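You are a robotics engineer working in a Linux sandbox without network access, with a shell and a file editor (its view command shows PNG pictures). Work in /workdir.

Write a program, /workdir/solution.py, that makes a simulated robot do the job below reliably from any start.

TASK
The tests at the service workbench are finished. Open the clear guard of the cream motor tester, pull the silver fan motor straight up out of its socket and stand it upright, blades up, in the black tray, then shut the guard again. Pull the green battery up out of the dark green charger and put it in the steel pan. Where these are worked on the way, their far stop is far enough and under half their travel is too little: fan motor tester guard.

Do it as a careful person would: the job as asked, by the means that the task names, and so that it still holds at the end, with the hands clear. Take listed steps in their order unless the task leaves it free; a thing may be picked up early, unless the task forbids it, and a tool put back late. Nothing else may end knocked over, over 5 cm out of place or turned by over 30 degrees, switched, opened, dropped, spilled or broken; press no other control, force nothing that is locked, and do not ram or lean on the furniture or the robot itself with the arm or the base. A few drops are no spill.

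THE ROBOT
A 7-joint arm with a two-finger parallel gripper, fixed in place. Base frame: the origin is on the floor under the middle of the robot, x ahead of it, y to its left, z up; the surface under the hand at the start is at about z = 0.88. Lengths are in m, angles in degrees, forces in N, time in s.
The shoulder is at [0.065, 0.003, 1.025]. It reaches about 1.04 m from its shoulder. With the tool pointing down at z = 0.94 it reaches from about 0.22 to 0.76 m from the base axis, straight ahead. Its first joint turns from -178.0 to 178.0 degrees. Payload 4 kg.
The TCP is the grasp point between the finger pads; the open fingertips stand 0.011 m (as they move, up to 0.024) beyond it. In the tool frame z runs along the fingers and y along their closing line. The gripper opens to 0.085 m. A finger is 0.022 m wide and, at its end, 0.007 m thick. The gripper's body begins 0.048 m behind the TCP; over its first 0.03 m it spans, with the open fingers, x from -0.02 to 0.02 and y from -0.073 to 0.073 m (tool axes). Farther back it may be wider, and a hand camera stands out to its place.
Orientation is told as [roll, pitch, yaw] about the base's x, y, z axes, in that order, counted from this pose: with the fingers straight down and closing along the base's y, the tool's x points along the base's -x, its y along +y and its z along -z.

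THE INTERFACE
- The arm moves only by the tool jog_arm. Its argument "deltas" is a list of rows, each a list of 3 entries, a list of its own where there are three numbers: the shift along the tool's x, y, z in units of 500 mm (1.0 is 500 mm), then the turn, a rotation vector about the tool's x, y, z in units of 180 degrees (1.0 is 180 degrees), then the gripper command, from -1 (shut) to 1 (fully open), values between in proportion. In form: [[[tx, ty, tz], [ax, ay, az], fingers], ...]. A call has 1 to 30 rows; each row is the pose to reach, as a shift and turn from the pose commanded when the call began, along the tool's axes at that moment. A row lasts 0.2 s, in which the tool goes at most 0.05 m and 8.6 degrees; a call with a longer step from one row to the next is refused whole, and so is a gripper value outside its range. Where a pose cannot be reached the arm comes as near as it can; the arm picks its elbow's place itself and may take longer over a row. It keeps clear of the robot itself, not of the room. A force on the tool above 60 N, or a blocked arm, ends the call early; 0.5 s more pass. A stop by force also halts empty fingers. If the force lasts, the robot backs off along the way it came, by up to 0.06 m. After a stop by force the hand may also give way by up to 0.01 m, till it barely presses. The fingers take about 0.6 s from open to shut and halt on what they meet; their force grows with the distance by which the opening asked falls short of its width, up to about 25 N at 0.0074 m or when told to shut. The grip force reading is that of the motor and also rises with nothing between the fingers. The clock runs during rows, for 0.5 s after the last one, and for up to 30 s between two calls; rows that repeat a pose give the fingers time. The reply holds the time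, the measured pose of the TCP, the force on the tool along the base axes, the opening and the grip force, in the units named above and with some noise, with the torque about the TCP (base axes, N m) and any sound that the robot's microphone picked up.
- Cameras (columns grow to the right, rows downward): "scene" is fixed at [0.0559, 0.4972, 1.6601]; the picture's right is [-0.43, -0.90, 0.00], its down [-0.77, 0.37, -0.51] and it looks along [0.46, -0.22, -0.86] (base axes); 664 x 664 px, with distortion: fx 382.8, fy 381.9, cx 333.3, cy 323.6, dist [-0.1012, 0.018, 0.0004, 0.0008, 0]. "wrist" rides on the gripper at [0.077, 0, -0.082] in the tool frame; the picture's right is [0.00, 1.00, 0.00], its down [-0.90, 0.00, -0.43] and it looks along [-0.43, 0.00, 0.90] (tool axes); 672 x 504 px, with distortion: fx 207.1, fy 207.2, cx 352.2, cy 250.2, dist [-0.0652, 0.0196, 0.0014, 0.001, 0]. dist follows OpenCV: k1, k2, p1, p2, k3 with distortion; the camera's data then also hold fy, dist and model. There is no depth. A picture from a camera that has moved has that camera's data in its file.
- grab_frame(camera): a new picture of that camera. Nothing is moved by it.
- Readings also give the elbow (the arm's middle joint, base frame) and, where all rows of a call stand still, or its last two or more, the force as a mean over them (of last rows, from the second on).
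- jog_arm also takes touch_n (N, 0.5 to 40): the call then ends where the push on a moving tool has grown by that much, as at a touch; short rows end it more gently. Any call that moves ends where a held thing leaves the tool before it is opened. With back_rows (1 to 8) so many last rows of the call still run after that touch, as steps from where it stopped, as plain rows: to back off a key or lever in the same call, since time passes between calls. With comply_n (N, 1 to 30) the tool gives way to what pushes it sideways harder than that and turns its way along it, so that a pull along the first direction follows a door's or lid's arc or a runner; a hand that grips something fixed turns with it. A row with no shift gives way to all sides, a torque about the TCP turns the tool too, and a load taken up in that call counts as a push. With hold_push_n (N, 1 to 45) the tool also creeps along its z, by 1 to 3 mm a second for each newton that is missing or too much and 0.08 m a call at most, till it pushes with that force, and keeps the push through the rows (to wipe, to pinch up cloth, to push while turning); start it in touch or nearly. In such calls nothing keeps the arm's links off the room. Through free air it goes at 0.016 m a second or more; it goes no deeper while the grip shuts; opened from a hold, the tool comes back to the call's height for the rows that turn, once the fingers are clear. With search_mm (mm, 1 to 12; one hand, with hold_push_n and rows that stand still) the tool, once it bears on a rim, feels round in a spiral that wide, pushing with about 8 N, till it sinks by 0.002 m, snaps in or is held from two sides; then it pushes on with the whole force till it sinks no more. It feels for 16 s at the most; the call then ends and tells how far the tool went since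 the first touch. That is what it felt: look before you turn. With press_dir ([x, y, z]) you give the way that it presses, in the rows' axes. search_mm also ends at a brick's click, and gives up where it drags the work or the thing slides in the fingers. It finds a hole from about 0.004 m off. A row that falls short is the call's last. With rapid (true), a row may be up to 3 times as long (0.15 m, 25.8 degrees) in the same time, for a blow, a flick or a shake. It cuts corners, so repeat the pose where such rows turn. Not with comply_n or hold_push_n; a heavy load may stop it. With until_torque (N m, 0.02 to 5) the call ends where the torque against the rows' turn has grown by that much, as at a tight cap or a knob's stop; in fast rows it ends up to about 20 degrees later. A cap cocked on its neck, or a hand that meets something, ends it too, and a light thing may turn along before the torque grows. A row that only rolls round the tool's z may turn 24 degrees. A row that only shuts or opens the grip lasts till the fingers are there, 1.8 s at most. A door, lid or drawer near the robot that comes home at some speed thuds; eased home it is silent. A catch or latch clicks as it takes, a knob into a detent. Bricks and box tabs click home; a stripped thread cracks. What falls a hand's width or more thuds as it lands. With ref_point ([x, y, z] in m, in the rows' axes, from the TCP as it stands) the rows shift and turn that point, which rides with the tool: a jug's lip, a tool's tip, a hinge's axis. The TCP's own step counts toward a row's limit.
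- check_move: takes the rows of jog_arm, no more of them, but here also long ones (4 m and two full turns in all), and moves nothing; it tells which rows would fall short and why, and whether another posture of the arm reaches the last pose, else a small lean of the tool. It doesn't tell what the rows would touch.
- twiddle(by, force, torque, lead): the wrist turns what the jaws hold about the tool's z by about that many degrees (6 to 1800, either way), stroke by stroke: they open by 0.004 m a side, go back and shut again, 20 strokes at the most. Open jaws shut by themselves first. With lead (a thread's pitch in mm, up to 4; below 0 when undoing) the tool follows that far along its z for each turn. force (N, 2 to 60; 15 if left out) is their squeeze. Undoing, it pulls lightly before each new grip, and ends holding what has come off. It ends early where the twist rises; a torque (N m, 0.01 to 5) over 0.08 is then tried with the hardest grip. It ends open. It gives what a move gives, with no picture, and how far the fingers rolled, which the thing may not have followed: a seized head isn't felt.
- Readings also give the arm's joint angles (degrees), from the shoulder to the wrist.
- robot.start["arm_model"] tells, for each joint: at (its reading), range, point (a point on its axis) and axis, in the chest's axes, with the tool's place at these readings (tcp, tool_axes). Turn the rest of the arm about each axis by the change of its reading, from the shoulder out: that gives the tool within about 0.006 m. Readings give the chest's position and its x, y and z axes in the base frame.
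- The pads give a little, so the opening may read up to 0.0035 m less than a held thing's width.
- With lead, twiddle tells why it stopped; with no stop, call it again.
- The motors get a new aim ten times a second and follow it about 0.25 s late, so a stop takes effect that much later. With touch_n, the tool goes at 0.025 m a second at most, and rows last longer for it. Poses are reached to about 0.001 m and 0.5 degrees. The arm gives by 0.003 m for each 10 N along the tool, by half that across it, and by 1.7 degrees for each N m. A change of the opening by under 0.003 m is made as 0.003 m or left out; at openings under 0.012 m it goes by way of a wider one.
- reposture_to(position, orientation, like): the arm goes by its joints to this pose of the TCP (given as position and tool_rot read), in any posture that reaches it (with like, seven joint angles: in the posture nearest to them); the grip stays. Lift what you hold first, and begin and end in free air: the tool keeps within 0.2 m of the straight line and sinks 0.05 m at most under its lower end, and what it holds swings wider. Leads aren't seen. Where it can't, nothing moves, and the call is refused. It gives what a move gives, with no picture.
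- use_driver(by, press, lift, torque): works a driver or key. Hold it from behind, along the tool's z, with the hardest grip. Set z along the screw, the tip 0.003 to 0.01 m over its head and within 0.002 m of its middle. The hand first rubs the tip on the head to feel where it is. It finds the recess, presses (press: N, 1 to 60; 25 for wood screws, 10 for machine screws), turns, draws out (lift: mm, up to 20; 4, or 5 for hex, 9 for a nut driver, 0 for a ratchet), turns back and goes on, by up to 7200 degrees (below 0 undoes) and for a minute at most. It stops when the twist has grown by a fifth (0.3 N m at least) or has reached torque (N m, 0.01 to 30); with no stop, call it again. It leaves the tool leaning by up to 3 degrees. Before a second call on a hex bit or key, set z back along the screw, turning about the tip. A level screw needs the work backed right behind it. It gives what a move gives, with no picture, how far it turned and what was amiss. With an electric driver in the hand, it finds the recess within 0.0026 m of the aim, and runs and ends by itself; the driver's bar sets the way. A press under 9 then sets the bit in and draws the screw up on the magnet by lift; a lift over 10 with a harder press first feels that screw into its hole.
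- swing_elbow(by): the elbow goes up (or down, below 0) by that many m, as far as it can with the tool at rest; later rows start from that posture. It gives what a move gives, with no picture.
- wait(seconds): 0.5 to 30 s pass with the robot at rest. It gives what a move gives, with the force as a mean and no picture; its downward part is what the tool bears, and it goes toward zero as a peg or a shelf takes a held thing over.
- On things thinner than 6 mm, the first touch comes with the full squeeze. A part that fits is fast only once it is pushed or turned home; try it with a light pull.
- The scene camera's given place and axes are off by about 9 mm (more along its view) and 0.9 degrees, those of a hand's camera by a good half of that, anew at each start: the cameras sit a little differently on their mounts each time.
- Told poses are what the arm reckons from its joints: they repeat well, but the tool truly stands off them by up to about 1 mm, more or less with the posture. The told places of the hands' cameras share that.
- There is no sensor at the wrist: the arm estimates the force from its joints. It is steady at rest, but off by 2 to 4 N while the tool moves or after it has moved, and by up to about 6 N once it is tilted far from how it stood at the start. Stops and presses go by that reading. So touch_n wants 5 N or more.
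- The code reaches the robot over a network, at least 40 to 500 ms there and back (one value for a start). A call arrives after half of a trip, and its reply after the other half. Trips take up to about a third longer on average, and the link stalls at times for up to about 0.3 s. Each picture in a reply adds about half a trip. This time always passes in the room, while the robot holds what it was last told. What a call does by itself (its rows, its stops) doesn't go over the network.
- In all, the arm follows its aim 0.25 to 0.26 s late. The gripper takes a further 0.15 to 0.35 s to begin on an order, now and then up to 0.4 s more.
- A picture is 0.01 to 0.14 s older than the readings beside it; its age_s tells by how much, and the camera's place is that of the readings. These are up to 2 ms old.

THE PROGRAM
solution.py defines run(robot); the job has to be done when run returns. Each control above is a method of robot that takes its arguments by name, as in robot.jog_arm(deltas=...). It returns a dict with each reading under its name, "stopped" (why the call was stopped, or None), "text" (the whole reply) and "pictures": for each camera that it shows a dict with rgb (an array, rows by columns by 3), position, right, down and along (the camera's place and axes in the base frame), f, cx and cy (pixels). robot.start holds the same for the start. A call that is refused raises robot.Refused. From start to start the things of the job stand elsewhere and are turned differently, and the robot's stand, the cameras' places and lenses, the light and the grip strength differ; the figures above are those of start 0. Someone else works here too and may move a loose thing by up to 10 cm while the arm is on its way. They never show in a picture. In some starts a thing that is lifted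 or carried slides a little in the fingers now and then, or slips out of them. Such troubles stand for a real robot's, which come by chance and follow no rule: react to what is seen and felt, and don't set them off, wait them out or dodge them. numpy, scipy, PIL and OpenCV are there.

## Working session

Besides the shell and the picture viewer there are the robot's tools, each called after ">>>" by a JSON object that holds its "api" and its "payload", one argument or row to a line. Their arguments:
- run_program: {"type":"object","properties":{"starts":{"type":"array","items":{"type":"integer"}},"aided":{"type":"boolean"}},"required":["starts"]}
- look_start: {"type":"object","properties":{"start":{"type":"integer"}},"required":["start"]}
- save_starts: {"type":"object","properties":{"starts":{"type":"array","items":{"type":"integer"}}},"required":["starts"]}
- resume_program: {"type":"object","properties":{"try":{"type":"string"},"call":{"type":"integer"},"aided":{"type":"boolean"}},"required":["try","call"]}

Start 0 reads:
time: 0.0
position: [0.3695, 0.0423, 1.1296]
tool_rot: [0.2, 0.1, -0.1]
force: [0.0, 0.0, 0.0]
ft_torque: [0.0, 0.0, 0.0]
opening: 0.0853
grip_force: 0.0
joint angles: [118.4, -34.3, 65.7, 92.8, 31.2, 100.9, 129.5]
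elbow: [0.1782, -0.2001, 1.376]
chest position: [-0.0001, -0.0, 1.0247]
chest axes: [[1.0, 0.0, 0.0], [0.0, 1.0, 0.0], [0.0, 0.0, 1.0]]
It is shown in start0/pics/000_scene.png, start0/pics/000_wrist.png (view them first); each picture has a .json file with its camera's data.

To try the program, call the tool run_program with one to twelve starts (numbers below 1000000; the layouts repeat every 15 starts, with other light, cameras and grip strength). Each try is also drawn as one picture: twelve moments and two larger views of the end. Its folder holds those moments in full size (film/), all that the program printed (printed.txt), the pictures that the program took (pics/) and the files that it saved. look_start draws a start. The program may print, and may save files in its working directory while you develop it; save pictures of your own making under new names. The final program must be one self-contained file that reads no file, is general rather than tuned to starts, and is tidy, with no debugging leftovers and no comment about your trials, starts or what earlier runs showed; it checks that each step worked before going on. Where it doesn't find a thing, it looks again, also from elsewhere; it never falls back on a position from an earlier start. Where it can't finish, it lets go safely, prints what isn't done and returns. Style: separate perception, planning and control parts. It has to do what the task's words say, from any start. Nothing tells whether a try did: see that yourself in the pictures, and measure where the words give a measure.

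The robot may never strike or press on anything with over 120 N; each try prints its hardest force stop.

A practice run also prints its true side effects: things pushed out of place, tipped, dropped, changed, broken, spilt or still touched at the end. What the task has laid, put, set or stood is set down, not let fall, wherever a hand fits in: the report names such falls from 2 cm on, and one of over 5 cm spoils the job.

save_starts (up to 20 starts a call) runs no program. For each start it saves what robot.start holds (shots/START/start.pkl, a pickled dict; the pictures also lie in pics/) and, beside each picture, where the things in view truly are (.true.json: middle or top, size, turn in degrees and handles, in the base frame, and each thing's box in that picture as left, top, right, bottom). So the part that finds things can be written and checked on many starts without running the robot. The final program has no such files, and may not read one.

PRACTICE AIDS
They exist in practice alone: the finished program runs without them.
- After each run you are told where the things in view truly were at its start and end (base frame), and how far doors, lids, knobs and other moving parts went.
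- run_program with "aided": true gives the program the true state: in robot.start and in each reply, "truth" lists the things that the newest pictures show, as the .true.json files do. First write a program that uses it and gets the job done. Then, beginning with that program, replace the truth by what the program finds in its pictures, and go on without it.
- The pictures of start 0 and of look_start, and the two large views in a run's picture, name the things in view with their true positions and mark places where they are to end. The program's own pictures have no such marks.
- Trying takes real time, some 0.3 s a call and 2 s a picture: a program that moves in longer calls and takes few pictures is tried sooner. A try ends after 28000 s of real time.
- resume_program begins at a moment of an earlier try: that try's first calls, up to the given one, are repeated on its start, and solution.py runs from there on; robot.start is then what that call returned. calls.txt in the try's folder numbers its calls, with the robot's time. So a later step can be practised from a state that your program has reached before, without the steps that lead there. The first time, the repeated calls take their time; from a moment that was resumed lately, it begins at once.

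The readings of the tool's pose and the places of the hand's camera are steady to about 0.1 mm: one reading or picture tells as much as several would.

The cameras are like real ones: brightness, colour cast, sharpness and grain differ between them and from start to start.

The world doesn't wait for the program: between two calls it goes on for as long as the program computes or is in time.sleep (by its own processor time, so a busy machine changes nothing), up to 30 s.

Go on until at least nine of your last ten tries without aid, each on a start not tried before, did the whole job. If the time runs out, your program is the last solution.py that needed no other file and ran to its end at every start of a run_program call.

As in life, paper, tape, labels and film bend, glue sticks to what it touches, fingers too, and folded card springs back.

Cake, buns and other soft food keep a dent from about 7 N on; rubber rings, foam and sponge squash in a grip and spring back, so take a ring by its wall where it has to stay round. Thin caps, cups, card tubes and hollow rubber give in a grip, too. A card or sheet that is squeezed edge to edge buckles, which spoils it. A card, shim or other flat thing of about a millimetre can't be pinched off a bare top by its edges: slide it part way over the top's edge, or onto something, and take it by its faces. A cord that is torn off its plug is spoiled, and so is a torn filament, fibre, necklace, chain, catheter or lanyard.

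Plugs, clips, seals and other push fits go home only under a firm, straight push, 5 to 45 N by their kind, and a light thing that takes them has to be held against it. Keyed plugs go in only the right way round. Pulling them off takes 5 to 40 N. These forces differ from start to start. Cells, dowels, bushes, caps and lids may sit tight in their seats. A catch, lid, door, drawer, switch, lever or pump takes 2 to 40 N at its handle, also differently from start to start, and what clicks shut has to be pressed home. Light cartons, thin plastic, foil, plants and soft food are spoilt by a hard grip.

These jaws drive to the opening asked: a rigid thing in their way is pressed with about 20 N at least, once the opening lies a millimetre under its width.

```bash
cd /workdir; ls -laR . | head -50; cat start0/pics/*.json; nproc; free -g; python3 -c "import cv2, scipy, numpy, PIL; print(cv2.__version__, scipy.__version__, numpy.__version__, PIL.__version__)"; python3 --version
```

```text
.:
total 16
drwxr-xr-x  4 agent agent 4096 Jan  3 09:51 .
drwxr-xr-x 22 root  root  4096 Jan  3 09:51 ..
drwxr-xr-x  2 agent agent 4096 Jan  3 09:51 pics
drwxr-xr-x  3 agent agent 4096 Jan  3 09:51 start0

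./pics:
total 8
drwxr-xr-x 2 agent agent 4096 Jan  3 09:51 .
drwxr-xr-x 4 agent agent 4096 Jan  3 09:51 ..

./start0:
total 12
drwxr-xr-x 3 agent agent 4096 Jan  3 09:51 .
drwxr-xr-x 4 agent agent 4096 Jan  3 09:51 ..
drwxr-xr-x 2 agent agent 4096 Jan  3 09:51 pics

./start0/pics:
total 1004
drwxr-xr-x 2 agent agent   4096 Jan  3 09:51 .
drwxr-xr-x 3 agent agent   4096 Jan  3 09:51 ..
-rw-r--r-- 1 agent agent    272 Jan  1  1970 000_scene.json
-rw-r--r-- 1 agent agent 567465 Jan  1  1970 000_scene.png
-rw-r--r-- 1 agent agent    271 Jan  1  1970 000_wrist.json
-rw-r--r-- 1 agent agent 441879 Jan  1  1970 000_wrist.png
{"position": [0.0559, 0.4972, 1.6601], "right": [-0.4299, -0.9029, 0.0], "down": [-0.7745, 0.3688, -0.514], "along": [0.464, -0.221, -0.8578], "f": 382.8, "cx": 333.3, "cy": 323.6, "fy": 381.9, "dist": [-0.1012, 0.018, 0.0004, 0.0008, 0], "model": "radial", "age_s": 0.03}{"position": [0.2942, 0.0416, 1.2119], "right": [0.0022, 1.0, 0.0048], "down": [0.9034, -0.004, 0.4286], "along": [0.4287, 0.0034, -0.9034], "f": 207.1, "cx": 352.2, "cy": 250.2, "fy": 207.2, "dist": [-0.0652, 0.0196, 0.0014, 0.001, 0], "model": "radial", "age_s": 0.024}2
               total        used        free      shared  buff/cache   available
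Mem:               3           0           3           0           0           3
Swap:              0           0           0
4.12.0 1.16.1 2.3.5 12.3.0
Python 3.13.15
```

View /workdir/start0/pics/000_scene.png

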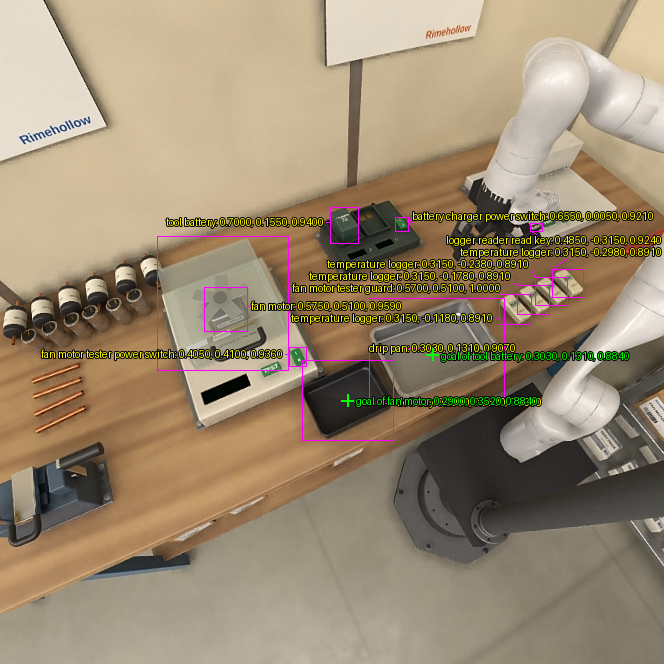

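View /workdir/start0/pics/000_wrist.png

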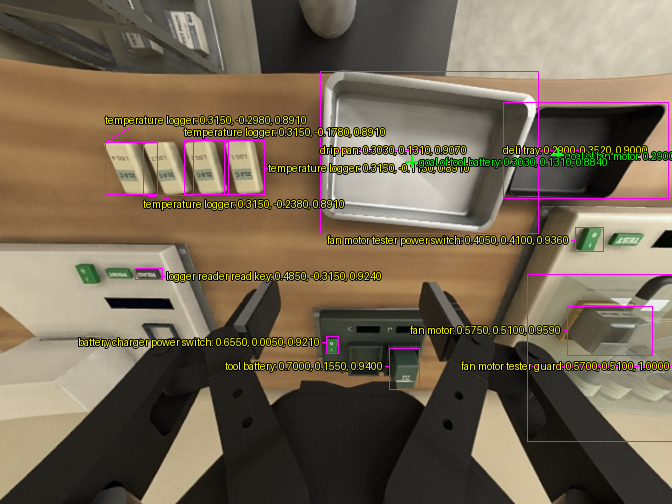

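>>> {"api": "save_starts", "payload": {
  "starts": [0,1,2,3,4,5,6,7,8,9,10,11,12,13,14]
}}

```text
shots/0: start.pkl, pics/000_scene.true.json, pics/000_wrist.true.json
shots/1: start.pkl, pics/000_scene.true.json, pics/000_wrist.true.json
shots/2: start.pkl, pics/000_scene.true.json, pics/000_wrist.true.json
shots/3: start.pkl, pics/000_scene.true.json, pics/000_wrist.true.json
shots/4: start.pkl, pics/000_scene.true.json, pics/000_wrist.true.json
shots/5: start.pkl, pics/000_scene.true.json, pics/000_wrist.true.json
shots/6: start.pkl, pics/000_scene.true.json, pics/000_wrist.true.json
shots/7: start.pkl, pics/000_scene.true.json, pics/000_wrist.true.json
shots/8: start.pkl, pics/000_scene.true.json, pics/000_wrist.true.json
shots/9: start.pkl, pics/000_scene.true.json, pics/000_wrist.true.json
shots/10: start.pkl, pics/000_scene.true.json, pics/000_wrist.true.json
shots/11: start.pkl, pics/000_scene.true.json, pics/000_wrist.true.json
shots/12: start.pkl, pics/000_scene.true.json, pics/000_wrist.true.json
shots/13: start.pkl, pics/000_scene.true.json, pics/000_wrist.true.json
shots/14: start.pkl, pics/000_scene.true.json, pics/000_wrist.true.json
```

```bash
cd /workdir; ls -R shots/0; cat shots/0/pics/000_scene.true.json; echo; cat shots/0/pics/000_wrist.true.json; python3 -c "
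import pickle
d=pickle.load(open('shots/0/start.pkl','rb'))
for k,v in d.items():
    if k=='pictures':
        for c,p in v.items(): print(c,{a:(b.shape if a=='rgb' else b) for a,b in p.items()})
    else: print(k,repr(v))
"
```

```text
shots/0:
pics
start.pkl

shots/0/pics:
000_scene.json
000_scene.png
000_scene.true.json
000_wrist.json
000_wrist.png
000_wrist.true.json
{"time_s": 0.0, "things": [{"name": "fan motor tester guard", "centre": [0.57, 0.51, 1.0], "handles": [[0.439, 0.51, 0.992]], "moves": "turns", "axis": [0.0, 1.0, 0.0], "pivot": [0.681, 0.51, 0.98], "now": -0.0, "shut_open": [0.0, 95.0], "box": [157, 236, 288, 370]}, {"name": "fan motor", "centre": [0.575, 0.51, 0.959], "size": [0.074, 0.074, 0.058], "yaw": -90.0, "tilt": 0, "foot_top_z": [0.93, 0.988], "box": [204, 287, 247, 331]}, {"name": "tray", "top": [0.29, 0.352, 0.884], "size": [0.154, 0.108], "yaw": -90.0}, {"name": "tool battery", "centre": [0.7, 0.155, 0.94], "size": [0.048, 0.076, 0.05], "yaw": -90.0, "tilt": 0, "foot_top_z": [0.915, 0.965], "box": [330, 207, 358, 243]}, {"name": "red pan", "top": [0.303, 0.131, 0.884], "size": [0.234, 0.154], "yaw": -94.0}, {"name": "drip pan", "centre": [0.303, 0.131, 0.907], "size": [0.24, 0.16, 0.055], "yaw": -94.0, "tilt": 0, "foot_top_z": [0.88, 0.935], "box": [369, 298, 504, 403]}, {"name": "temperature logger", "centre": [0.315, -0.118, 0.891], "size": [0.038, 0.074, 0.022], "yaw": -87.0, "tilt": 0, "foot_top_z": [0.88, 0.902], "box": [499, 294, 531, 324]}, {"name": "temperature logger", "centre": [0.315, -0.178, 0.891], "size": [0.038, 0.074, 0.022], "yaw": -87.0, "tilt": 0, "foot_top_z": [0.88, 0.902], "box": [517, 285, 549, 314]}, {"name": "battery charger power switch", "centre": [0.655, 0.005, 0.921], "moves": "turns", "axis": [0.0, 1.0, 0.0],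 "pivot": [0.655, 0.005, 0.919], "now": -7.0, "shut_open": [-7.0, 7.0], "box": [395, 217, 408, 231]}, {"name": "temperature logger", "centre": [0.315, -0.238, 0.891], "size": [0.038, 0.074, 0.022], "yaw": -85.0, "tilt": 0, "foot_top_z": [0.88, 0.902], "box": [535, 277, 567, 305]}, {"name": "deli tray", "centre": [0.29, 0.352, 0.9], "size": [0.16, 0.114, 0.041], "yaw": -90.0, "tilt": 0, "foot_top_z": [0.88, 0.921], "box": [302, 360, 393, 440]}, {"name": "fan motor tester power switch", "centre": [0.405, 0.41, 0.936], "moves": "turns", "axis": [0.0, 1.0, 0.0], "pivot": [0.405, 0.41, 0.934], "now": -7.0, "shut_open": [-7.0, 7.0], "box": [289, 347, 306, 366]}, {"name": "temperature logger", "centre": [0.315, -0.298, 0.891], "size": [0.038, 0.074, 0.022], "yaw": -92.0, "tilt": 0, "foot_top_z": [0.88, 0.902], "box": [552, 269, 583, 297]}, {"name": "logger reader read key", "centre": [0.485, -0.315, 0.924], "handles": [[0.485, -0.315, 0.927]], "moves": "slides", "axis": [0.0, 0.0, -1.0], "now": -0.0, "shut_open": [0.0, 0.003], "box": [530, 223, 542, 231]}]}
{"time_s": 0.0, "things": [{"name": "fan motor tester guard", "centre": [0.57, 0.51, 1.0], "handles": [[0.439, 0.51, 0.992]], "moves": "turns", "axis": [0.0, 1.0, 0.0], "pivot": [0.681, 0.51, 0.98], "now": -0.0, "shut_open": [0.0, 95.0], "box": [527, 274, 814, 441]}, {"name": "fan motor", "centre": [0.575, 0.51, 0.959], "size": [0.074, 0.074, 0.058], "yaw": -90.0, "tilt": 0, "foot_top_z": [0.93, 0.988], "box": [567, 306, 652, 355]}, {"name": "tray", "top": [0.29, 0.352, 0.884], "size": [0.154, 0.108], "yaw": -90.0}, {"name": "tool battery", "centre": [0.7, 0.155, 0.94], "size": [0.048, 0.076, 0.05], "yaw": -90.0, "tilt": 0, "foot_top_z": [0.915, 0.965], "box": [389, 348, 419, 389]}, {"name": "red pan", "top": [0.303, 0.131,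 0.884], "size": [0.234, 0.154], "yaw": -94.0}, {"name": "drip pan", "centre": [0.303, 0.131, 0.907], "size": [0.24, 0.16, 0.055], "yaw": -94.0, "tilt": 0, "foot_top_z": [0.88, 0.935], "box": [320, 71, 538, 233]}, {"name": "temperature logger", "centre": [0.315, -0.118, 0.891], "size": [0.038, 0.074, 0.022], "yaw": -87.0, "tilt": 0, "foot_top_z": [0.88, 0.902], "box": [224, 140, 264, 194]}, {"name": "temperature logger", "centre": [0.315, -0.178, 0.891], "size": [0.038, 0.074, 0.022], "yaw": -87.0, "tilt": 0, "foot_top_z": [0.88, 0.902], "box": [184, 140, 228, 194]}, {"name": "battery charger power switch", "centre": [0.655, 0.005, 0.921], "moves": "turns", "axis": [0.0, 1.0, 0.0], "pivot": [0.655, 0.005, 0.919], "now": -7.0, "shut_open": [-7.0, 7.0], "box": [326, 336, 338, 353]}, {"name": "temperature logger", "centre": [0.315, -0.238, 0.891], "size": [0.038, 0.074, 0.022], "yaw": -85.0, "tilt": 0, "foot_top_z": [0.88, 0.902], "box": [143, 141, 193, 195]}, {"name": "deli tray", "centre": [0.29, 0.352, 0.9], "size": [0.16, 0.114, 0.041], "yaw": -90.0, "tilt": 0, "foot_top_z": [0.88, 0.921], "box": [503, 102, 668, 198]}, {"name": "fan motor tester power switch", "centre": [0.405, 0.41, 0.936], "moves": "turns", "axis": [0.0, 1.0, 0.0], "pivot": [0.405, 0.41, 0.934], "now": -7.0, "shut_open": [-7.0, 7.0], "box": [575, 227, 603, 251]}, {"name": "temperature logger", "centre": [0.315, -0.298, 0.891], "size": [0.038, 0.074, 0.022], "yaw": -92.0, "tilt": 0, "foot_top_z": [0.88, 0.902], "box": [105, 142, 157, 194]}, {"name": "logger reader read key", "centre": [0.485, -0.315, 0.924], "handles": [[0.485, -0.315, 0.927]], "moves": "slides", "axis": [0.0, 0.0, -1.0], "now": -0.0, "shut_open": [0.0, 0.003], "box": [135, 268, 162, 279]}]}stopped None
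text 'time: 0.0\nposition: [0.3695, 0.0423, 1.1296]\ntool_rot: [0.2, 0.1, -0.1]\nforce: [0.0, 0.0, 0.0]\nft_torque: [0.0, 0.0, 0.0]\nopening: 0.0853\ngrip_force: 0.0\njoint angles: [118.4, -34.3, 65.7, 92.8, 31.2, 100.9, 129.5]\nelbow: [0.1782, -0.2001, 1.376]\nchest position: [-0.0001, -0.0, 1.0247]\nchest axes: [[1.0, 0.0, 0.0], [0.0, 1.0, 0.0], [0.0, 0.0, 1.0]]'
time 0.0
position [0.3695, 0.0423, 1.1296]
tool_rot [0.2, 0.1, -0.1]
force [0.0, 0.0, 0.0]
ft_torque [0.0, 0.0, 0.0]
opening 0.0853
grip_force 0.0
joint angles [118.4, -34.3, 65.7, 92.8, 31.2, 100.9, 129.5]
elbow [0.1782, -0.2001, 1.376]
chest position [-0.0001, -0.0, 1.0247]
chest axes [[1.0, 0.0, 0.0], [0.0, 1.0, 0.0], [0.0, 0.0, 1.0]]
scene {'position': array([0.0559, 0.4972, 1.6601]), 'right': array([-0.4299, -0.9029,  0.    ]), 'down': array([-0.7745,  0.3688, -0.514 ]), 'along': array([ 0.464 , -0.221 , -0.8578]), 'f': 382.8, 'cx': 333.3, 'cy': 323.6, 'fy': 381.9, 'dist': array([-0.1012,  0.018 ,  0.0004,  0.0008,  0.    ]), 'model': 'radial', 'age_s': 0.03, 'rgb': (664, 664, 3)}
wrist {'position': array([0.2942, 0.0416, 1.2119]), 'right': array([0.0022, 1.    , 0.0048]), 'down': array([ 0.9034, -0.004 ,  0.4286]), 'along': array([ 0.4287,  0.0034, -0.9034]), 'f': 207.1, 'cx': 352.2, 'cy': 250.2, 'fy': 207.2, 'dist': array([-0.0652,  0.0196,  0.0014,  0.001 ,  0.    ]), 'model': 'radial', 'age_s': 0.024, 'rgb': (504, 672, 3)}
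arm_model {'at': [118.37, -34.25, 65.67, 92.83, 31.24, 100.89, 129.45], 'range': [[-175.0, 175.0], [-126.0, 126.0], [-175.0, 175.0], [2.0, 145.0], [-175.0, 175.0], [-117.0, 117.0], [-175.0, 175.0]], 'point': [[0.06, 0.0, -0.1284], [0.0647, 0.0026, 0.0], [0.1266, -0.0986, 0.1739], [0.1783, -0.1998, 0.351], [0.3042, -0.0392, 0.3941], [0.3703, 0.041, 0.4143], [0.3698, 0.0418, 0.2468]], 'axis': [[0.0, 0.0, 1.0], [-0.8799, -0.4752, 0.0], [-0.2675, 0.4952, -0.8266], [-0.7204, 0.4669, 0.5129], [-0.6259, -0.7562, -0.1908], [-0.7709, 0.6369, 0.0044], [0.0022, -0.0043, 1.0]], 'slides': [False, False, False, False, False, False, False], 'tcp': [0.3695, 0.0424, 0.1048], 'tool_axes': [[-1.0, 0.002, 0.0022], [0.002, 1.0, 0.0043], [-0.0022, 0.0043, -1.0]]}
```

```bash
cd /workdir; mkdir -p dev; cat > dev/summ.py <<'E'
import json,pickle,sys
for s in map(int,sys.argv[1:]):
    d=pickle.load(open(f'shots/{s}/start.pkl','rb'))
    print('== start',s,'tcp',d['position'],d['tool_rot'],'chest',d['chest position'],'cam',d['pictures']['scene']['position'],d['pictures']['scene']['along'],d['pictures']['scene']['f'],d['pictures']['scene']['rgb'].shape, 'wf', d['pictures']['wrist']['f'], d['joint angles'], d['arm_model']['point'][1])
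    seen={}
    for c in ('scene','wrist'):
        for t in json.load(open(f'shots/{s}/pics/000_{c}.true.json'))['things']:
            k=(t['name'],tuple(t.get('centre',t.get('top'))))
            seen.setdefault(k,[t,''])[1]+=c[0]
    for k,(t,w) in sorted(seen.items()):
        t={a:b for a,b in t.items() if a not in('box','name','tilt','moves')}
        print('  ',w,k[0],t)
E
python3 dev/summ.py 0 1 2 3 4 5 6 7 8 9 10 11 12 13 14 | cut -c1-260 > dev/summ.txt; grep -E "==|guard|fan motor \{|battery \{|pan|tray" dev/summ.txt
```

```text
== start 0 tcp [0.3695, 0.0423, 1.1296] [0.2, 0.1, -0.1] chest [-0.0001, -0.0, 1.0247] cam [0.0559 0.4972 1.6601] [ 0.464  -0.221  -0.8578] 382.8 (664, 664, 3) wf 207.1 [118.4, -34.3, 65.7, 92.8, 31.2, 100.9, 129.5] [0.0647, 0.0026, 0.0]
   sw deli tray {'centre': [0.29, 0.352, 0.9], 'size': [0.16, 0.114, 0.041], 'yaw': -90.0, 'foot_top_z': [0.88, 0.921]}
   sw drip pan {'centre': [0.303, 0.131, 0.907], 'size': [0.24, 0.16, 0.055], 'yaw': -94.0, 'foot_top_z': [0.88, 0.935]}
   sw fan motor {'centre': [0.575, 0.51, 0.959], 'size': [0.074, 0.074, 0.058], 'yaw': -90.0, 'foot_top_z': [0.93, 0.988]}
   sw fan motor tester guard {'centre': [0.57, 0.51, 1.0], 'handles': [[0.439, 0.51, 0.992]], 'axis': [0.0, 1.0, 0.0], 'pivot': [0.681, 0.51, 0.98], 'now': -0.0, 'shut_open': [0.0, 95.0]}
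   sw red pan {'top': [0.303, 0.131, 0.884], 'size': [0.234, 0.154], 'yaw': -94.0}
   sw tool battery {'centre': [0.7, 0.155, 0.94], 'size': [0.048, 0.076, 0.05], 'yaw': -90.0, 'foot_top_z': [0.915, 0.965]}
   sw tray {'top': [0.29, 0.352, 0.884], 'size': [0.154, 0.108], 'yaw': -90.0}
== start 1 tcp [0.3711, 0.0361, 1.129] [0.1, 0.0, 0.0] chest [-0.0001, 0.0001, 1.0247] cam [ 0.221  -0.4956  1.6591] [ 0.0762  0.3445 -0.9357] 352.1 (664, 664, 3) wf 207.1 [-108.0, -31.5, -68.0, 90.1, -29.7, 101.3, -142.9] [0.0549, 0.0017, 0.0]
   sw deli tray {'centre': [0.382, -0.161, 0.9], 'size': [0.16, 0.114, 0.041], 'yaw': 103.0, 'foot_top_z': [0.88, 0.921]}
   sw fan motor {'centre': [0.46, -0.475, 0.959], 'size': [0.074, 0.074, 0.058], 'yaw': -180.0, 'foot_top_z': [0.93, 0.988]}
   sw fan motor tester guard {'centre': [0.46, -0.47, 1.0], 'handles': [[0.46, -0.339, 0.992]], 'axis': [1.0, 0.0, 0.0], 'pivot': [0.46, -0.581, 0.98], 'now': -0.0, 'shut_open': [0.0, 95.0]}
   sw red pan {'top': [0.079, -0.285, 0.884], 'size': [0.234, 0.154], 'yaw': 161.0}
   sw tool battery {'centre': [0.105, -0.6, 0.94], 'size': [0.048, 0.076, 0.05], 'yaw': -180.0, 'foot_top_z': [0.915, 0.965]}
   sw tray {'top': [0.382, -0.161, 0.884], 'size': [0.154, 0.108], 'yaw': 103.0}
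== start 2 tcp [0.3721, 0.0244, 1.1297] [0.0, 0.0, -0.3] chest [0.0, -0.0, 1.0247] cam [ 0.0556 -0.4978  1.6597] [ 0.4439  0.1722 -0.8794] 299.8 (664, 664, 3) wf 207.1 [111.9, -30.3, 68.3, 92.8, 28.3, 98.3, 137.5] [0.065, 0.002, 0.0]
   sw deli tray {'centre': [0.294, -0.179, 0.9], 'size': [0.16, 0.114, 0.041], 'yaw': 106.0, 'foot_top_z': [0.88, 0.921]}
   sw fan motor {'centre': [0.46, -0.475, 0.959], 'size': [0.074, 0.074, 0.058], 'yaw': -180.0, 'foot_top_z': [0.93, 0.988]}
   sw fan motor tester guard {'centre': [0.46, -0.47, 1.0], 'handles': [[0.46, -0.339, 0.992]], 'axis': [1.0, 0.0, 0.0], 'pivot': [0.46, -0.581, 0.98], 'now': -0.0, 'shut_open': [0.0, 95.0]}
   sw red pan {'top': [0.054, -0.337, 0.884], 'size': [0.234, 0.154], 'yaw': 149.0}
   sw tool battery {'centre': [0.105, -0.6, 0.94], 'size': [0.048, 0.076, 0.05], 'yaw': -180.0, 'foot_top_z': [0.915, 0.965]}
   sw tray {'top': [0.294, -0.179, 0.884], 'size': [0.154, 0.108], 'yaw': 106.0}
== start 3 tcp [0.3712, 0.0326, 1.1292] [0.0, 0.0, 0.1] chest [0.0, 0.0001, 1.0248] cam [0.3998 0.6439 1.6598] [-0.0204 -0.4831 -0.8753] 335.0 (664, 664, 3) wf 207.1 [102.7, -18.6, 74.4, 93.0, 17.9, 92.0, 151.6] [0.0652, 0.0012, 0.0]
   sw drip pan {'centre': [0.446, 0.11, 0.907], 'size': [0.24, 0.16, 0.055], 'yaw': 172.0, 'foot_top_z': [0.88, 0.935]}
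   sw fan motor {'centre': [0.575, 0.46, 0.959], 'size': [0.074, 0.074, 0.058], 'yaw': -90.0, 'foot_top_z': [0.93, 0.988]}
   sw fan motor tester guard {'centre': [0.57, 0.46, 1.0], 'handles': [[0.439, 0.46, 0.992]], 'axis': [0.0, 1.0, 0.0], 'pivot': [0.681, 0.46, 0.98], 'now': -0.0, 'shut_open': [0.0, 95.0]}
   sw red pan {'top': [0.446, 0.11, 0.884], 'size': [0.234, 0.154], 'yaw': 172.0}
   sw tool battery {'centre': [0.7, 0.105, 0.94], 'size': [0.048, 0.076, 0.05], 'yaw': -90.0, 'foot_top_z': [0.915, 0.965]}
   sw tray {'top': [0.294, 0.554, 0.884], 'size': [0.154, 0.108], 'yaw': 99.0}
== start 4 tcp [0.4927, 0.067, 1.1297] [0.0, -0.1, -0.1] chest [-0.0001, -0.0, 1.0248] cam [ 0.2256 -0.4955  1.6527] [ 0.2817  0.2295 -0.9316] 350.6 (664, 664, 3) wf 207.1 [-11.4, 19.7, -30.9, 69.9, 10.0, 92.9, 162.4] [0.0589, -0.0053, 0.0]
   sw deli tray {'centre': [0.36, -0.205, 0.9], 'size': [0.16, 0.114, 0.041], 'yaw': 14.0, 'foot_top_z': [0.88, 0.921]}
   sw fan motor {'centre': [0.51, -0.475, 0.959], 'size': [0.074, 0.074, 0.058], 'yaw': -180.0, 'foot_top_z': [0.93, 0.988]}
   sw fan motor tester guard {'centre': [0.51, -0.47, 1.0], 'handles': [[0.51, -0.339, 0.992]], 'axis': [1.0, 0.0, 0.0], 'pivot': [0.51, -0.581, 0.98], 'now': -0.0, 'shut_open': [0.0, 95.0]}
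   sw red pan {'top': [0.088, -0.301, 0.884], 'size': [0.234, 0.154], 'yaw': -159.0}
   sw tool battery {'centre': [0.155, -0.6, 0.94], 'size': [0.048, 0.076, 0.05], 'yaw': -180.0, 'foot_top_z': [0.915, 0.965]}
   sw tray {'top': [0.36, -0.205, 0.884], 'size': [0.154, 0.108], 'yaw': 14.0}
== start 5 tcp [0.4755, -0.1462, 1.1293] [0.0, 0.0, 0.0] chest [-0.0, -0.0001, 1.0249] cam [0.2252 0.4966 1.6598] [ 0.4095 -0.2637 -0.8734] 337.1 (664, 664, 3) wf 207.1 [-3.6, 17.9, 23.8, 70.8, -7.1, 92.8, -154.0] [0.0597, -0.0054, 0.0]
   sw drip pan {'centre': [0.336, 0.167, 0.907], 'size': [0.24, 0.16, 0.055], 'yaw': -23.0, 'foot_top_z': [0.88, 0.935]}
   sw fan motor {'centre': [0.525, 0.46, 0.959], 'size': [0.074, 0.074, 0.058], 'yaw': -90.0, 'foot_top_z': [0.93, 0.988]}
   sw fan motor tester guard {'centre': [0.52, 0.46, 1.0], 'handles': [[0.389, 0.46, 0.992]], 'axis': [0.0, 1.0, 0.0], 'pivot': [0.631, 0.46, 0.98], 'now': -0.0, 'shut_open': [0.0, 95.0]}
   sw red pan {'top': [0.336, 0.167, 0.884], 'size': [0.234, 0.154], 'yaw': -23.0}
   sw tool battery {'centre': [0.65, 0.105, 0.94], 'size': [0.048, 0.076, 0.05], 'yaw': -90.0, 'foot_top_z': [0.915, 0.965]}
   sw tray {'top': [0.203, 0.432, 0.884], 'size': [0.154, 0.108], 'yaw': 102.0}
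== start 6 tcp [0.372, 0.0281, 1.1298] [-0.1, -0.1, 0.0] chest [0.0, -0.0001, 1.0248] cam [ 0.4004 -0.4949  1.6593] [ 0.0299  0.4012 -0.9155] 367.0 (664, 664, 3) wf 207.1 [-56.2, 37.0, -112.0, 89.9, 35.0, 103.1, 128.4] [0.0555, -0.003, 0.0]
   sw deli tray {'centre': [0.29, -0.137, 0.9], 'size': [0.16, 0.114, 0.041], 'yaw': -179.0, 'foot_top_z': [0.88, 0.921]}
   sw fan motor {'centre': [0.626, -0.117, 0.959], 'size': [0.074, 0.074, 0.058], 'yaw': -135.0, 'foot_top_z': [0.93, 0.988]}
   sw fan motor tester guard {'centre': [0.622, -0.113, 1.0], 'handles': [[0.53, -0.021, 0.992]], 'axis': [0.71, 0.71, 0.0], 'pivot': [0.701, -0.192, 0.98], 'now': -0.0, 'shut_open': [0.0, 95.0]}
   sw red pan {'top': [0.153, -0.39, 0.884], 'size': [0.234, 0.154], 'yaw': -72.0}
   sw tool battery {'centre': [0.463, -0.456, 0.94], 'size': [0.048, 0.076, 0.05], 'yaw': -135.0, 'foot_top_z': [0.915, 0.965]}
   sw tray {'top': [0.29, -0.137, 0.884], 'size': [0.154, 0.108], 'yaw': -179.0}
== start 7 tcp [0.3718, 0.0226, 1.1292] [0.1, 0.1, 0.0] chest [-0.0001, -0.0001, 1.0246] cam [0.225  0.6463 1.6598] [ 0.3848 -0.2891 -0.8766] 311.0 (664, 664, 3) wf 207.1 [71.4, 36.3, 120.4, 93.0, -31.9, 105.1, -134.5] [0.0651, -0.0017, 0.0]
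   sw drip pan {'centre': [0.317, 0.041, 0.907], 'size': [0.24, 0.16, 0.055], 'yaw': 32.0, 'foot_top_z': [0.88, 0.935]}
   sw fan motor {'centre': [0.525, 0.41, 0.959], 'size': [0.074, 0.074, 0.058], 'yaw': -90.0, 'foot_top_z': [0.93, 0.988]}
   sw fan motor tester guard {'centre': [0.52, 0.41, 1.0], 'handles': [[0.389, 0.41, 0.992]], 'axis': [0.0, 1.0, 0.0], 'pivot': [0.631, 0.41, 0.98], 'now': -0.0, 'shut_open': [0.0, 95.0]}
   sw red pan {'top': [0.317, 0.041, 0.884], 'size': [0.234, 0.154], 'yaw': 32.0}
   sw tool battery {'centre': [0.65, 0.055, 0.94], 'size': [0.048, 0.076, 0.05], 'yaw': -90.0, 'foot_top_z': [0.915, 0.965]}
   sw tray {'top': [0.21, 0.376, 0.884], 'size': [0.154, 0.108], 'yaw': -173.0}
== start 8 tcp [0.4914, 0.0742, 1.129] [0.0, 0.0, 0.0] chest [-0.0001, 0.0001, 1.0247] cam [0.0554 0.4968 1.6599] [ 0.4222 -0.2474 -0.8721] 401.7 (664, 664, 3) wf 207.1 [-29.2, 32.6, -75.0, 69.2, 31.9, 99.7, 142.8] [0.0574, -0.0047, 0.0]
   sw drip pan {'centre': [0.25, 0.132, 0.907], 'size': [0.24, 0.16, 0.055], 'yaw': 80.0, 'foot_top_z': [0.88, 0.935]}
   sw fan motor {'centre': [0.525, 0.46, 0.959], 'size': [0.074, 0.074, 0.058], 'yaw': -90.0, 'foot_top_z': [0.93, 0.988]}
   sw fan motor tester guard {'centre': [0.52, 0.46, 1.0], 'handles': [[0.389, 0.46, 0.992]], 'axis': [0.0, 1.0, 0.0], 'pivot': [0.631, 0.46, 0.98], 'now': -0.0, 'shut_open': [0.0, 95.0]}
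   sw red pan {'top': [0.25, 0.132, 0.884], 'size': [0.234, 0.154], 'yaw': 80.0}
   sw tool battery {'centre': [0.65, 0.105, 0.94], 'size': [0.048, 0.076, 0.05], 'yaw': -90.0, 'foot_top_z': [0.915, 0.965]}
   sw tray {'top': [0.225, 0.467, 0.884], 'size': [0.154, 0.108], 'yaw': -169.0}
== start 9 tcp [0.4911, 0.0786, 1.1299] [0.0, -0.1, 0.0] chest [0.0001, 0.0, 1.0248] cam [ 0.0556 -0.4982  1.6596] [ 0.4359  0.1397 -0.8891] 337.9 (664, 664, 3) wf 207.1 [-14.6, 21.2, -39.3, 69.7, 13.3, 93.4, 158.1] [0.0586, -0.0052, 0.0]
   sw deli tray {'centre': [0.55, -0.185, 0.9], 'size': [0.16, 0.114, 0.041], 'yaw': -7.0, 'foot_top_z': [0.88, 0.921]}
   sw fan motor {'centre': [0.46, -0.475, 0.959], 'size': [0.074, 0.074, 0.058], 'yaw': -180.0, 'foot_top_z': [0.93, 0.988]}
   sw fan motor tester guard {'centre': [0.46, -0.47, 1.0], 'handles': [[0.46, -0.339, 0.992]], 'axis': [1.0, 0.0, 0.0], 'pivot': [0.46, -0.581, 0.98], 'now': -0.0, 'shut_open': [0.0, 95.0]}
   sw red pan {'top': [0.168, -0.193, 0.884], 'size': [0.234, 0.154], 'yaw': -143.0}
   sw tool battery {'centre': [0.105, -0.6, 0.94], 'size': [0.048, 0.076, 0.05], 'yaw': -180.0, 'foot_top_z': [0.915, 0.965]}
   sw tray {'top': [0.55, -0.185, 0.884], 'size': [0.154, 0.108], 'yaw': -7.0}
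== start 10 tcp [0.372, 0.0255, 1.1292] [0.0, 0.0, 0.0] chest [0.0, 0.0001, 1.0247] cam [0.2245 0.6447 1.6602] [ 0.3487 -0.4167 -0.8395] 384.3 (664, 664, 3) wf 207.1 [115.1, -33.8, 66.0, 92.9, 31.2, 100.6, 133.0] [0.0649, 0.0023, 0.0]
   sw drip pan {'centre': [0.394, -0.117, 0.907], 'size': [0.24, 0.16, 0.055], 'yaw': 175.0, 'foot_top_z': [0.88, 0.935]}
   sw fan motor {'centre': [0.525, 0.46, 0.959], 'size': [0.074, 0.074, 0.058], 'yaw': -90.0, 'foot_top_z': [0.93, 0.988]}
   sw fan motor tester guard {'centre': [0.52, 0.46, 1.0], 'handles': [[0.389, 0.46, 0.992]], 'axis': [0.0, 1.0, 0.0], 'pivot': [0.631, 0.46, 0.98], 'now': -0.0, 'shut_open': [0.0, 95.0]}
   sw red pan {'top': [0.394, -0.117, 0.884], 'size': [0.234, 0.154], 'yaw': 175.0}
   sw tool battery {'centre': [0.65, 0.105, 0.94], 'size': [0.048, 0.076, 0.05], 'yaw': -90.0, 'foot_top_z': [0.915, 0.965]}
   sw tray {'top': [0.223, 0.401, 0.884], 'size': [0.154, 0.108], 'yaw': -98.0}
== start 11 tcp [0.4766, -0.1437, 1.1296] [0.0, 0.0, 0.0] chest [0.0, -0.0001, 1.0248] cam [0.2243 0.6448 1.6602] [ 0.3338 -0.4078 -0.8499] 372.4 (664, 664, 3) wf 207.1 [-5.4, 17.6, 20.6, 70.7, -6.2, 92.7, -155.2] [0.0595, -0.0053, 0.0]
   sw drip pan {'centre': [0.262, 0.115, 0.907], 'size': [0.24, 0.16, 0.055], 'yaw': -172.0, 'foot_top_z': [0.88, 0.935]}
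   sw fan motor {'centre': [0.525, 0.46, 0.959], 'size': [0.074, 0.074, 0.058], 'yaw': -90.0, 'foot_top_z': [0.93, 0.988]}
   sw fan motor tester guard {'centre': [0.52, 0.46, 1.0], 'handles': [[0.389, 0.46, 0.992]], 'axis': [0.0, 1.0, 0.0], 'pivot': [0.631, 0.46, 0.98], 'now': -0.0, 'shut_open': [0.0, 95.0]}
   sw red pan {'top': [0.262, 0.115, 0.884], 'size': [0.234, 0.154], 'yaw': -172.0}
   sw tool battery {'centre': [0.65, 0.105, 0.94], 'size': [0.048, 0.076, 0.05], 'yaw': -90.0, 'foot_top_z': [0.915, 0.965]}
   sw tray {'top': [0.233, 0.48, 0.884], 'size': [0.154, 0.108], 'yaw': -86.0}
== start 12 tcp [0.3736, 0.0184, 1.129] [0.1, -0.1, 0.0] chest [0.0, -0.0001, 1.0249] cam [ 0.0553 -0.4983  1.6595] [ 0.4198  0.1271 -0.8987] 369.5 (664, 664, 3) wf 207.1 [-110.7, -30.4, -69.1, 90.0, -28.9, 100.4, -141.1] [0.055, 0.0019, 0.0]
   sw deli tray {'centre': [0.446, -0.186, 0.9], 'size': [0.16, 0.114, 0.041], 'yaw': 1.0, 'foot_top_z': [0.88, 0.921]}
   sw fan motor {'centre': [0.41, -0.475, 0.959], 'size': [0.074, 0.074, 0.058], 'yaw': -180.0, 'foot_top_z': [0.93, 0.988]}
   sw fan motor tester guard {'centre': [0.41, -0.47, 1.0], 'handles': [[0.41, -0.339, 0.992]], 'axis': [1.0, 0.0, 0.0], 'pivot': [0.41, -0.581, 0.98], 'now': -0.0, 'shut_open': [0.0, 95.0]}
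   sw red pan {'top': [0.066, -0.35, 0.884], 'size': [0.234, 0.154], 'yaw': -173.0}
   sw tool battery {'centre': [0.055, -0.6, 0.94], 'size': [0.048, 0.076, 0.05], 'yaw': -180.0, 'foot_top_z': [0.915, 0.965]}
   sw tray {'top': [0.446, -0.186, 0.884], 'size': [0.154, 0.108], 'yaw': 1.0}
== start 13 tcp [0.3715, 0.028, 1.1294] [0.0, 0.0, -0.1] chest [0.0, 0.0001, 1.0247] cam [0.4008 0.6446 1.6594] [ 0.0622 -0.4275 -0.9019] 356.3 (664, 664, 3) wf 207.1 [72.9, 35.9, 120.2, 92.9, -31.5, 104.6, -136.2] [0.0651, -0.0016, 0.0]
   sw deli tray {'centre': [0.267, 0.394, 0.9], 'size': [0.16, 0.114, 0.041], 'yaw': 7.0, 'foot_top_z': [0.88, 0.921]}
   sw drip pan {'centre': [0.447, 0.171, 0.907], 'size': [0.24, 0.16, 0.055], 'yaw': 70.0, 'foot_top_z': [0.88, 0.935]}
   sw fan motor {'centre': [0.575, 0.46, 0.959], 'size': [0.074, 0.074, 0.058], 'yaw': -90.0, 'foot_top_z': [0.93, 0.988]}
   sw fan motor tester guard {'centre': [0.57, 0.46, 1.0], 'handles': [[0.439, 0.46, 0.992]], 'axis': [0.0, 1.0, 0.0], 'pivot': [0.681, 0.46, 0.98], 'now': -0.0, 'shut_open': [0.0, 95.0]}
   sw red pan {'top': [0.447, 0.171, 0.884], 'size': [0.234, 0.154], 'yaw': 70.0}
   sw tool battery {'centre': [0.7, 0.105, 0.94], 'size': [0.048, 0.076, 0.05], 'yaw': -90.0, 'foot_top_z': [0.915, 0.965]}
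   sw tray {'top': [0.267, 0.394, 0.884], 'size': [0.154, 0.108], 'yaw': 7.0}
== start 14 tcp [0.3729, -0.0279, 1.1296] [0.0, 0.0, 0.0] chest [-0.0003, -0.0001, 1.0248] cam [0.2251 0.4926 1.5019] [ 0.3952 -0.5827 -0.7102] 321.8 (664, 664, 3) wf 207.1 [-2.7, -0.1, 2.6, 91.3, 0.0, 88.8, -174.6] [0.0597, -0.0054, 0.0]
   sw deli tray {'centre': [0.237, 0.187, 0.9], 'size': [0.16, 0.114, 0.041], 'yaw': -164.0, 'foot_top_z': [0.88, 0.921]}
   sw drip pan {'centre': [0.4, -0.134, 0.907], 'size': [0.24, 0.16, 0.055], 'yaw': -116.0, 'foot_top_z': [0.88, 0.935]}
   sw fan motor {'centre': [0.525, 0.36, 0.959], 'size': [0.074, 0.074, 0.058], 'yaw': -90.0, 'foot_top_z': [0.93, 0.988]}
   sw fan motor tester guard {'centre': [0.52, 0.36, 1.0], 'handles': [[0.389, 0.36, 0.992]], 'axis': [0.0, 1.0, 0.0], 'pivot': [0.631, 0.36, 0.98], 'now': -0.0, 'shut_open': [0.0, 95.0]}
   sw red pan {'top': [0.4, -0.134, 0.884], 'size': [0.234, 0.154], 'yaw': -116.0}
   sw tool battery {'centre': [0.65, 0.005, 0.94], 'size': [0.048, 0.076, 0.05], 'yaw': -90.0, 'foot_top_z': [0.915, 0.965]}
   sw tray {'top': [0.237, 0.187, 0.884], 'size': [0.154, 0.108], 'yaw': -164.0}
```

```bash
cd /workdir; cat > dev/mont.py <<'E'
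import pickle,sys,numpy as np,cv2
cam=sys.argv[1]; out=sys.argv[2]; n=int(sys.argv[3])
ims=[]
for s in map(int,sys.argv[4:]):
    im=pickle.load(open(f'shots/{s}/start.pkl','rb'))['pictures'][cam]['rgb'][...,::-1].copy()
    cv2.putText(im,str(s),(10,30),0,1,(0,0,255),2); ims.append(im)
while len(ims)%n: ims.append(ims[0]*0)
cv2.imwrite(out,np.vstack([np.hstack(ims[i:i+n]) for i in range(0,len(ims),n)]))
E
python3 dev/mont.py scene dev/m1.png 3 0 1 2 3 4 5; python3 dev/mont.py scene dev/m2.png 3 6 7 8 9 10 11;  python3 dev/mont.py scene dev/m3.png 3 12 13 14
```

```text
(no output)
```

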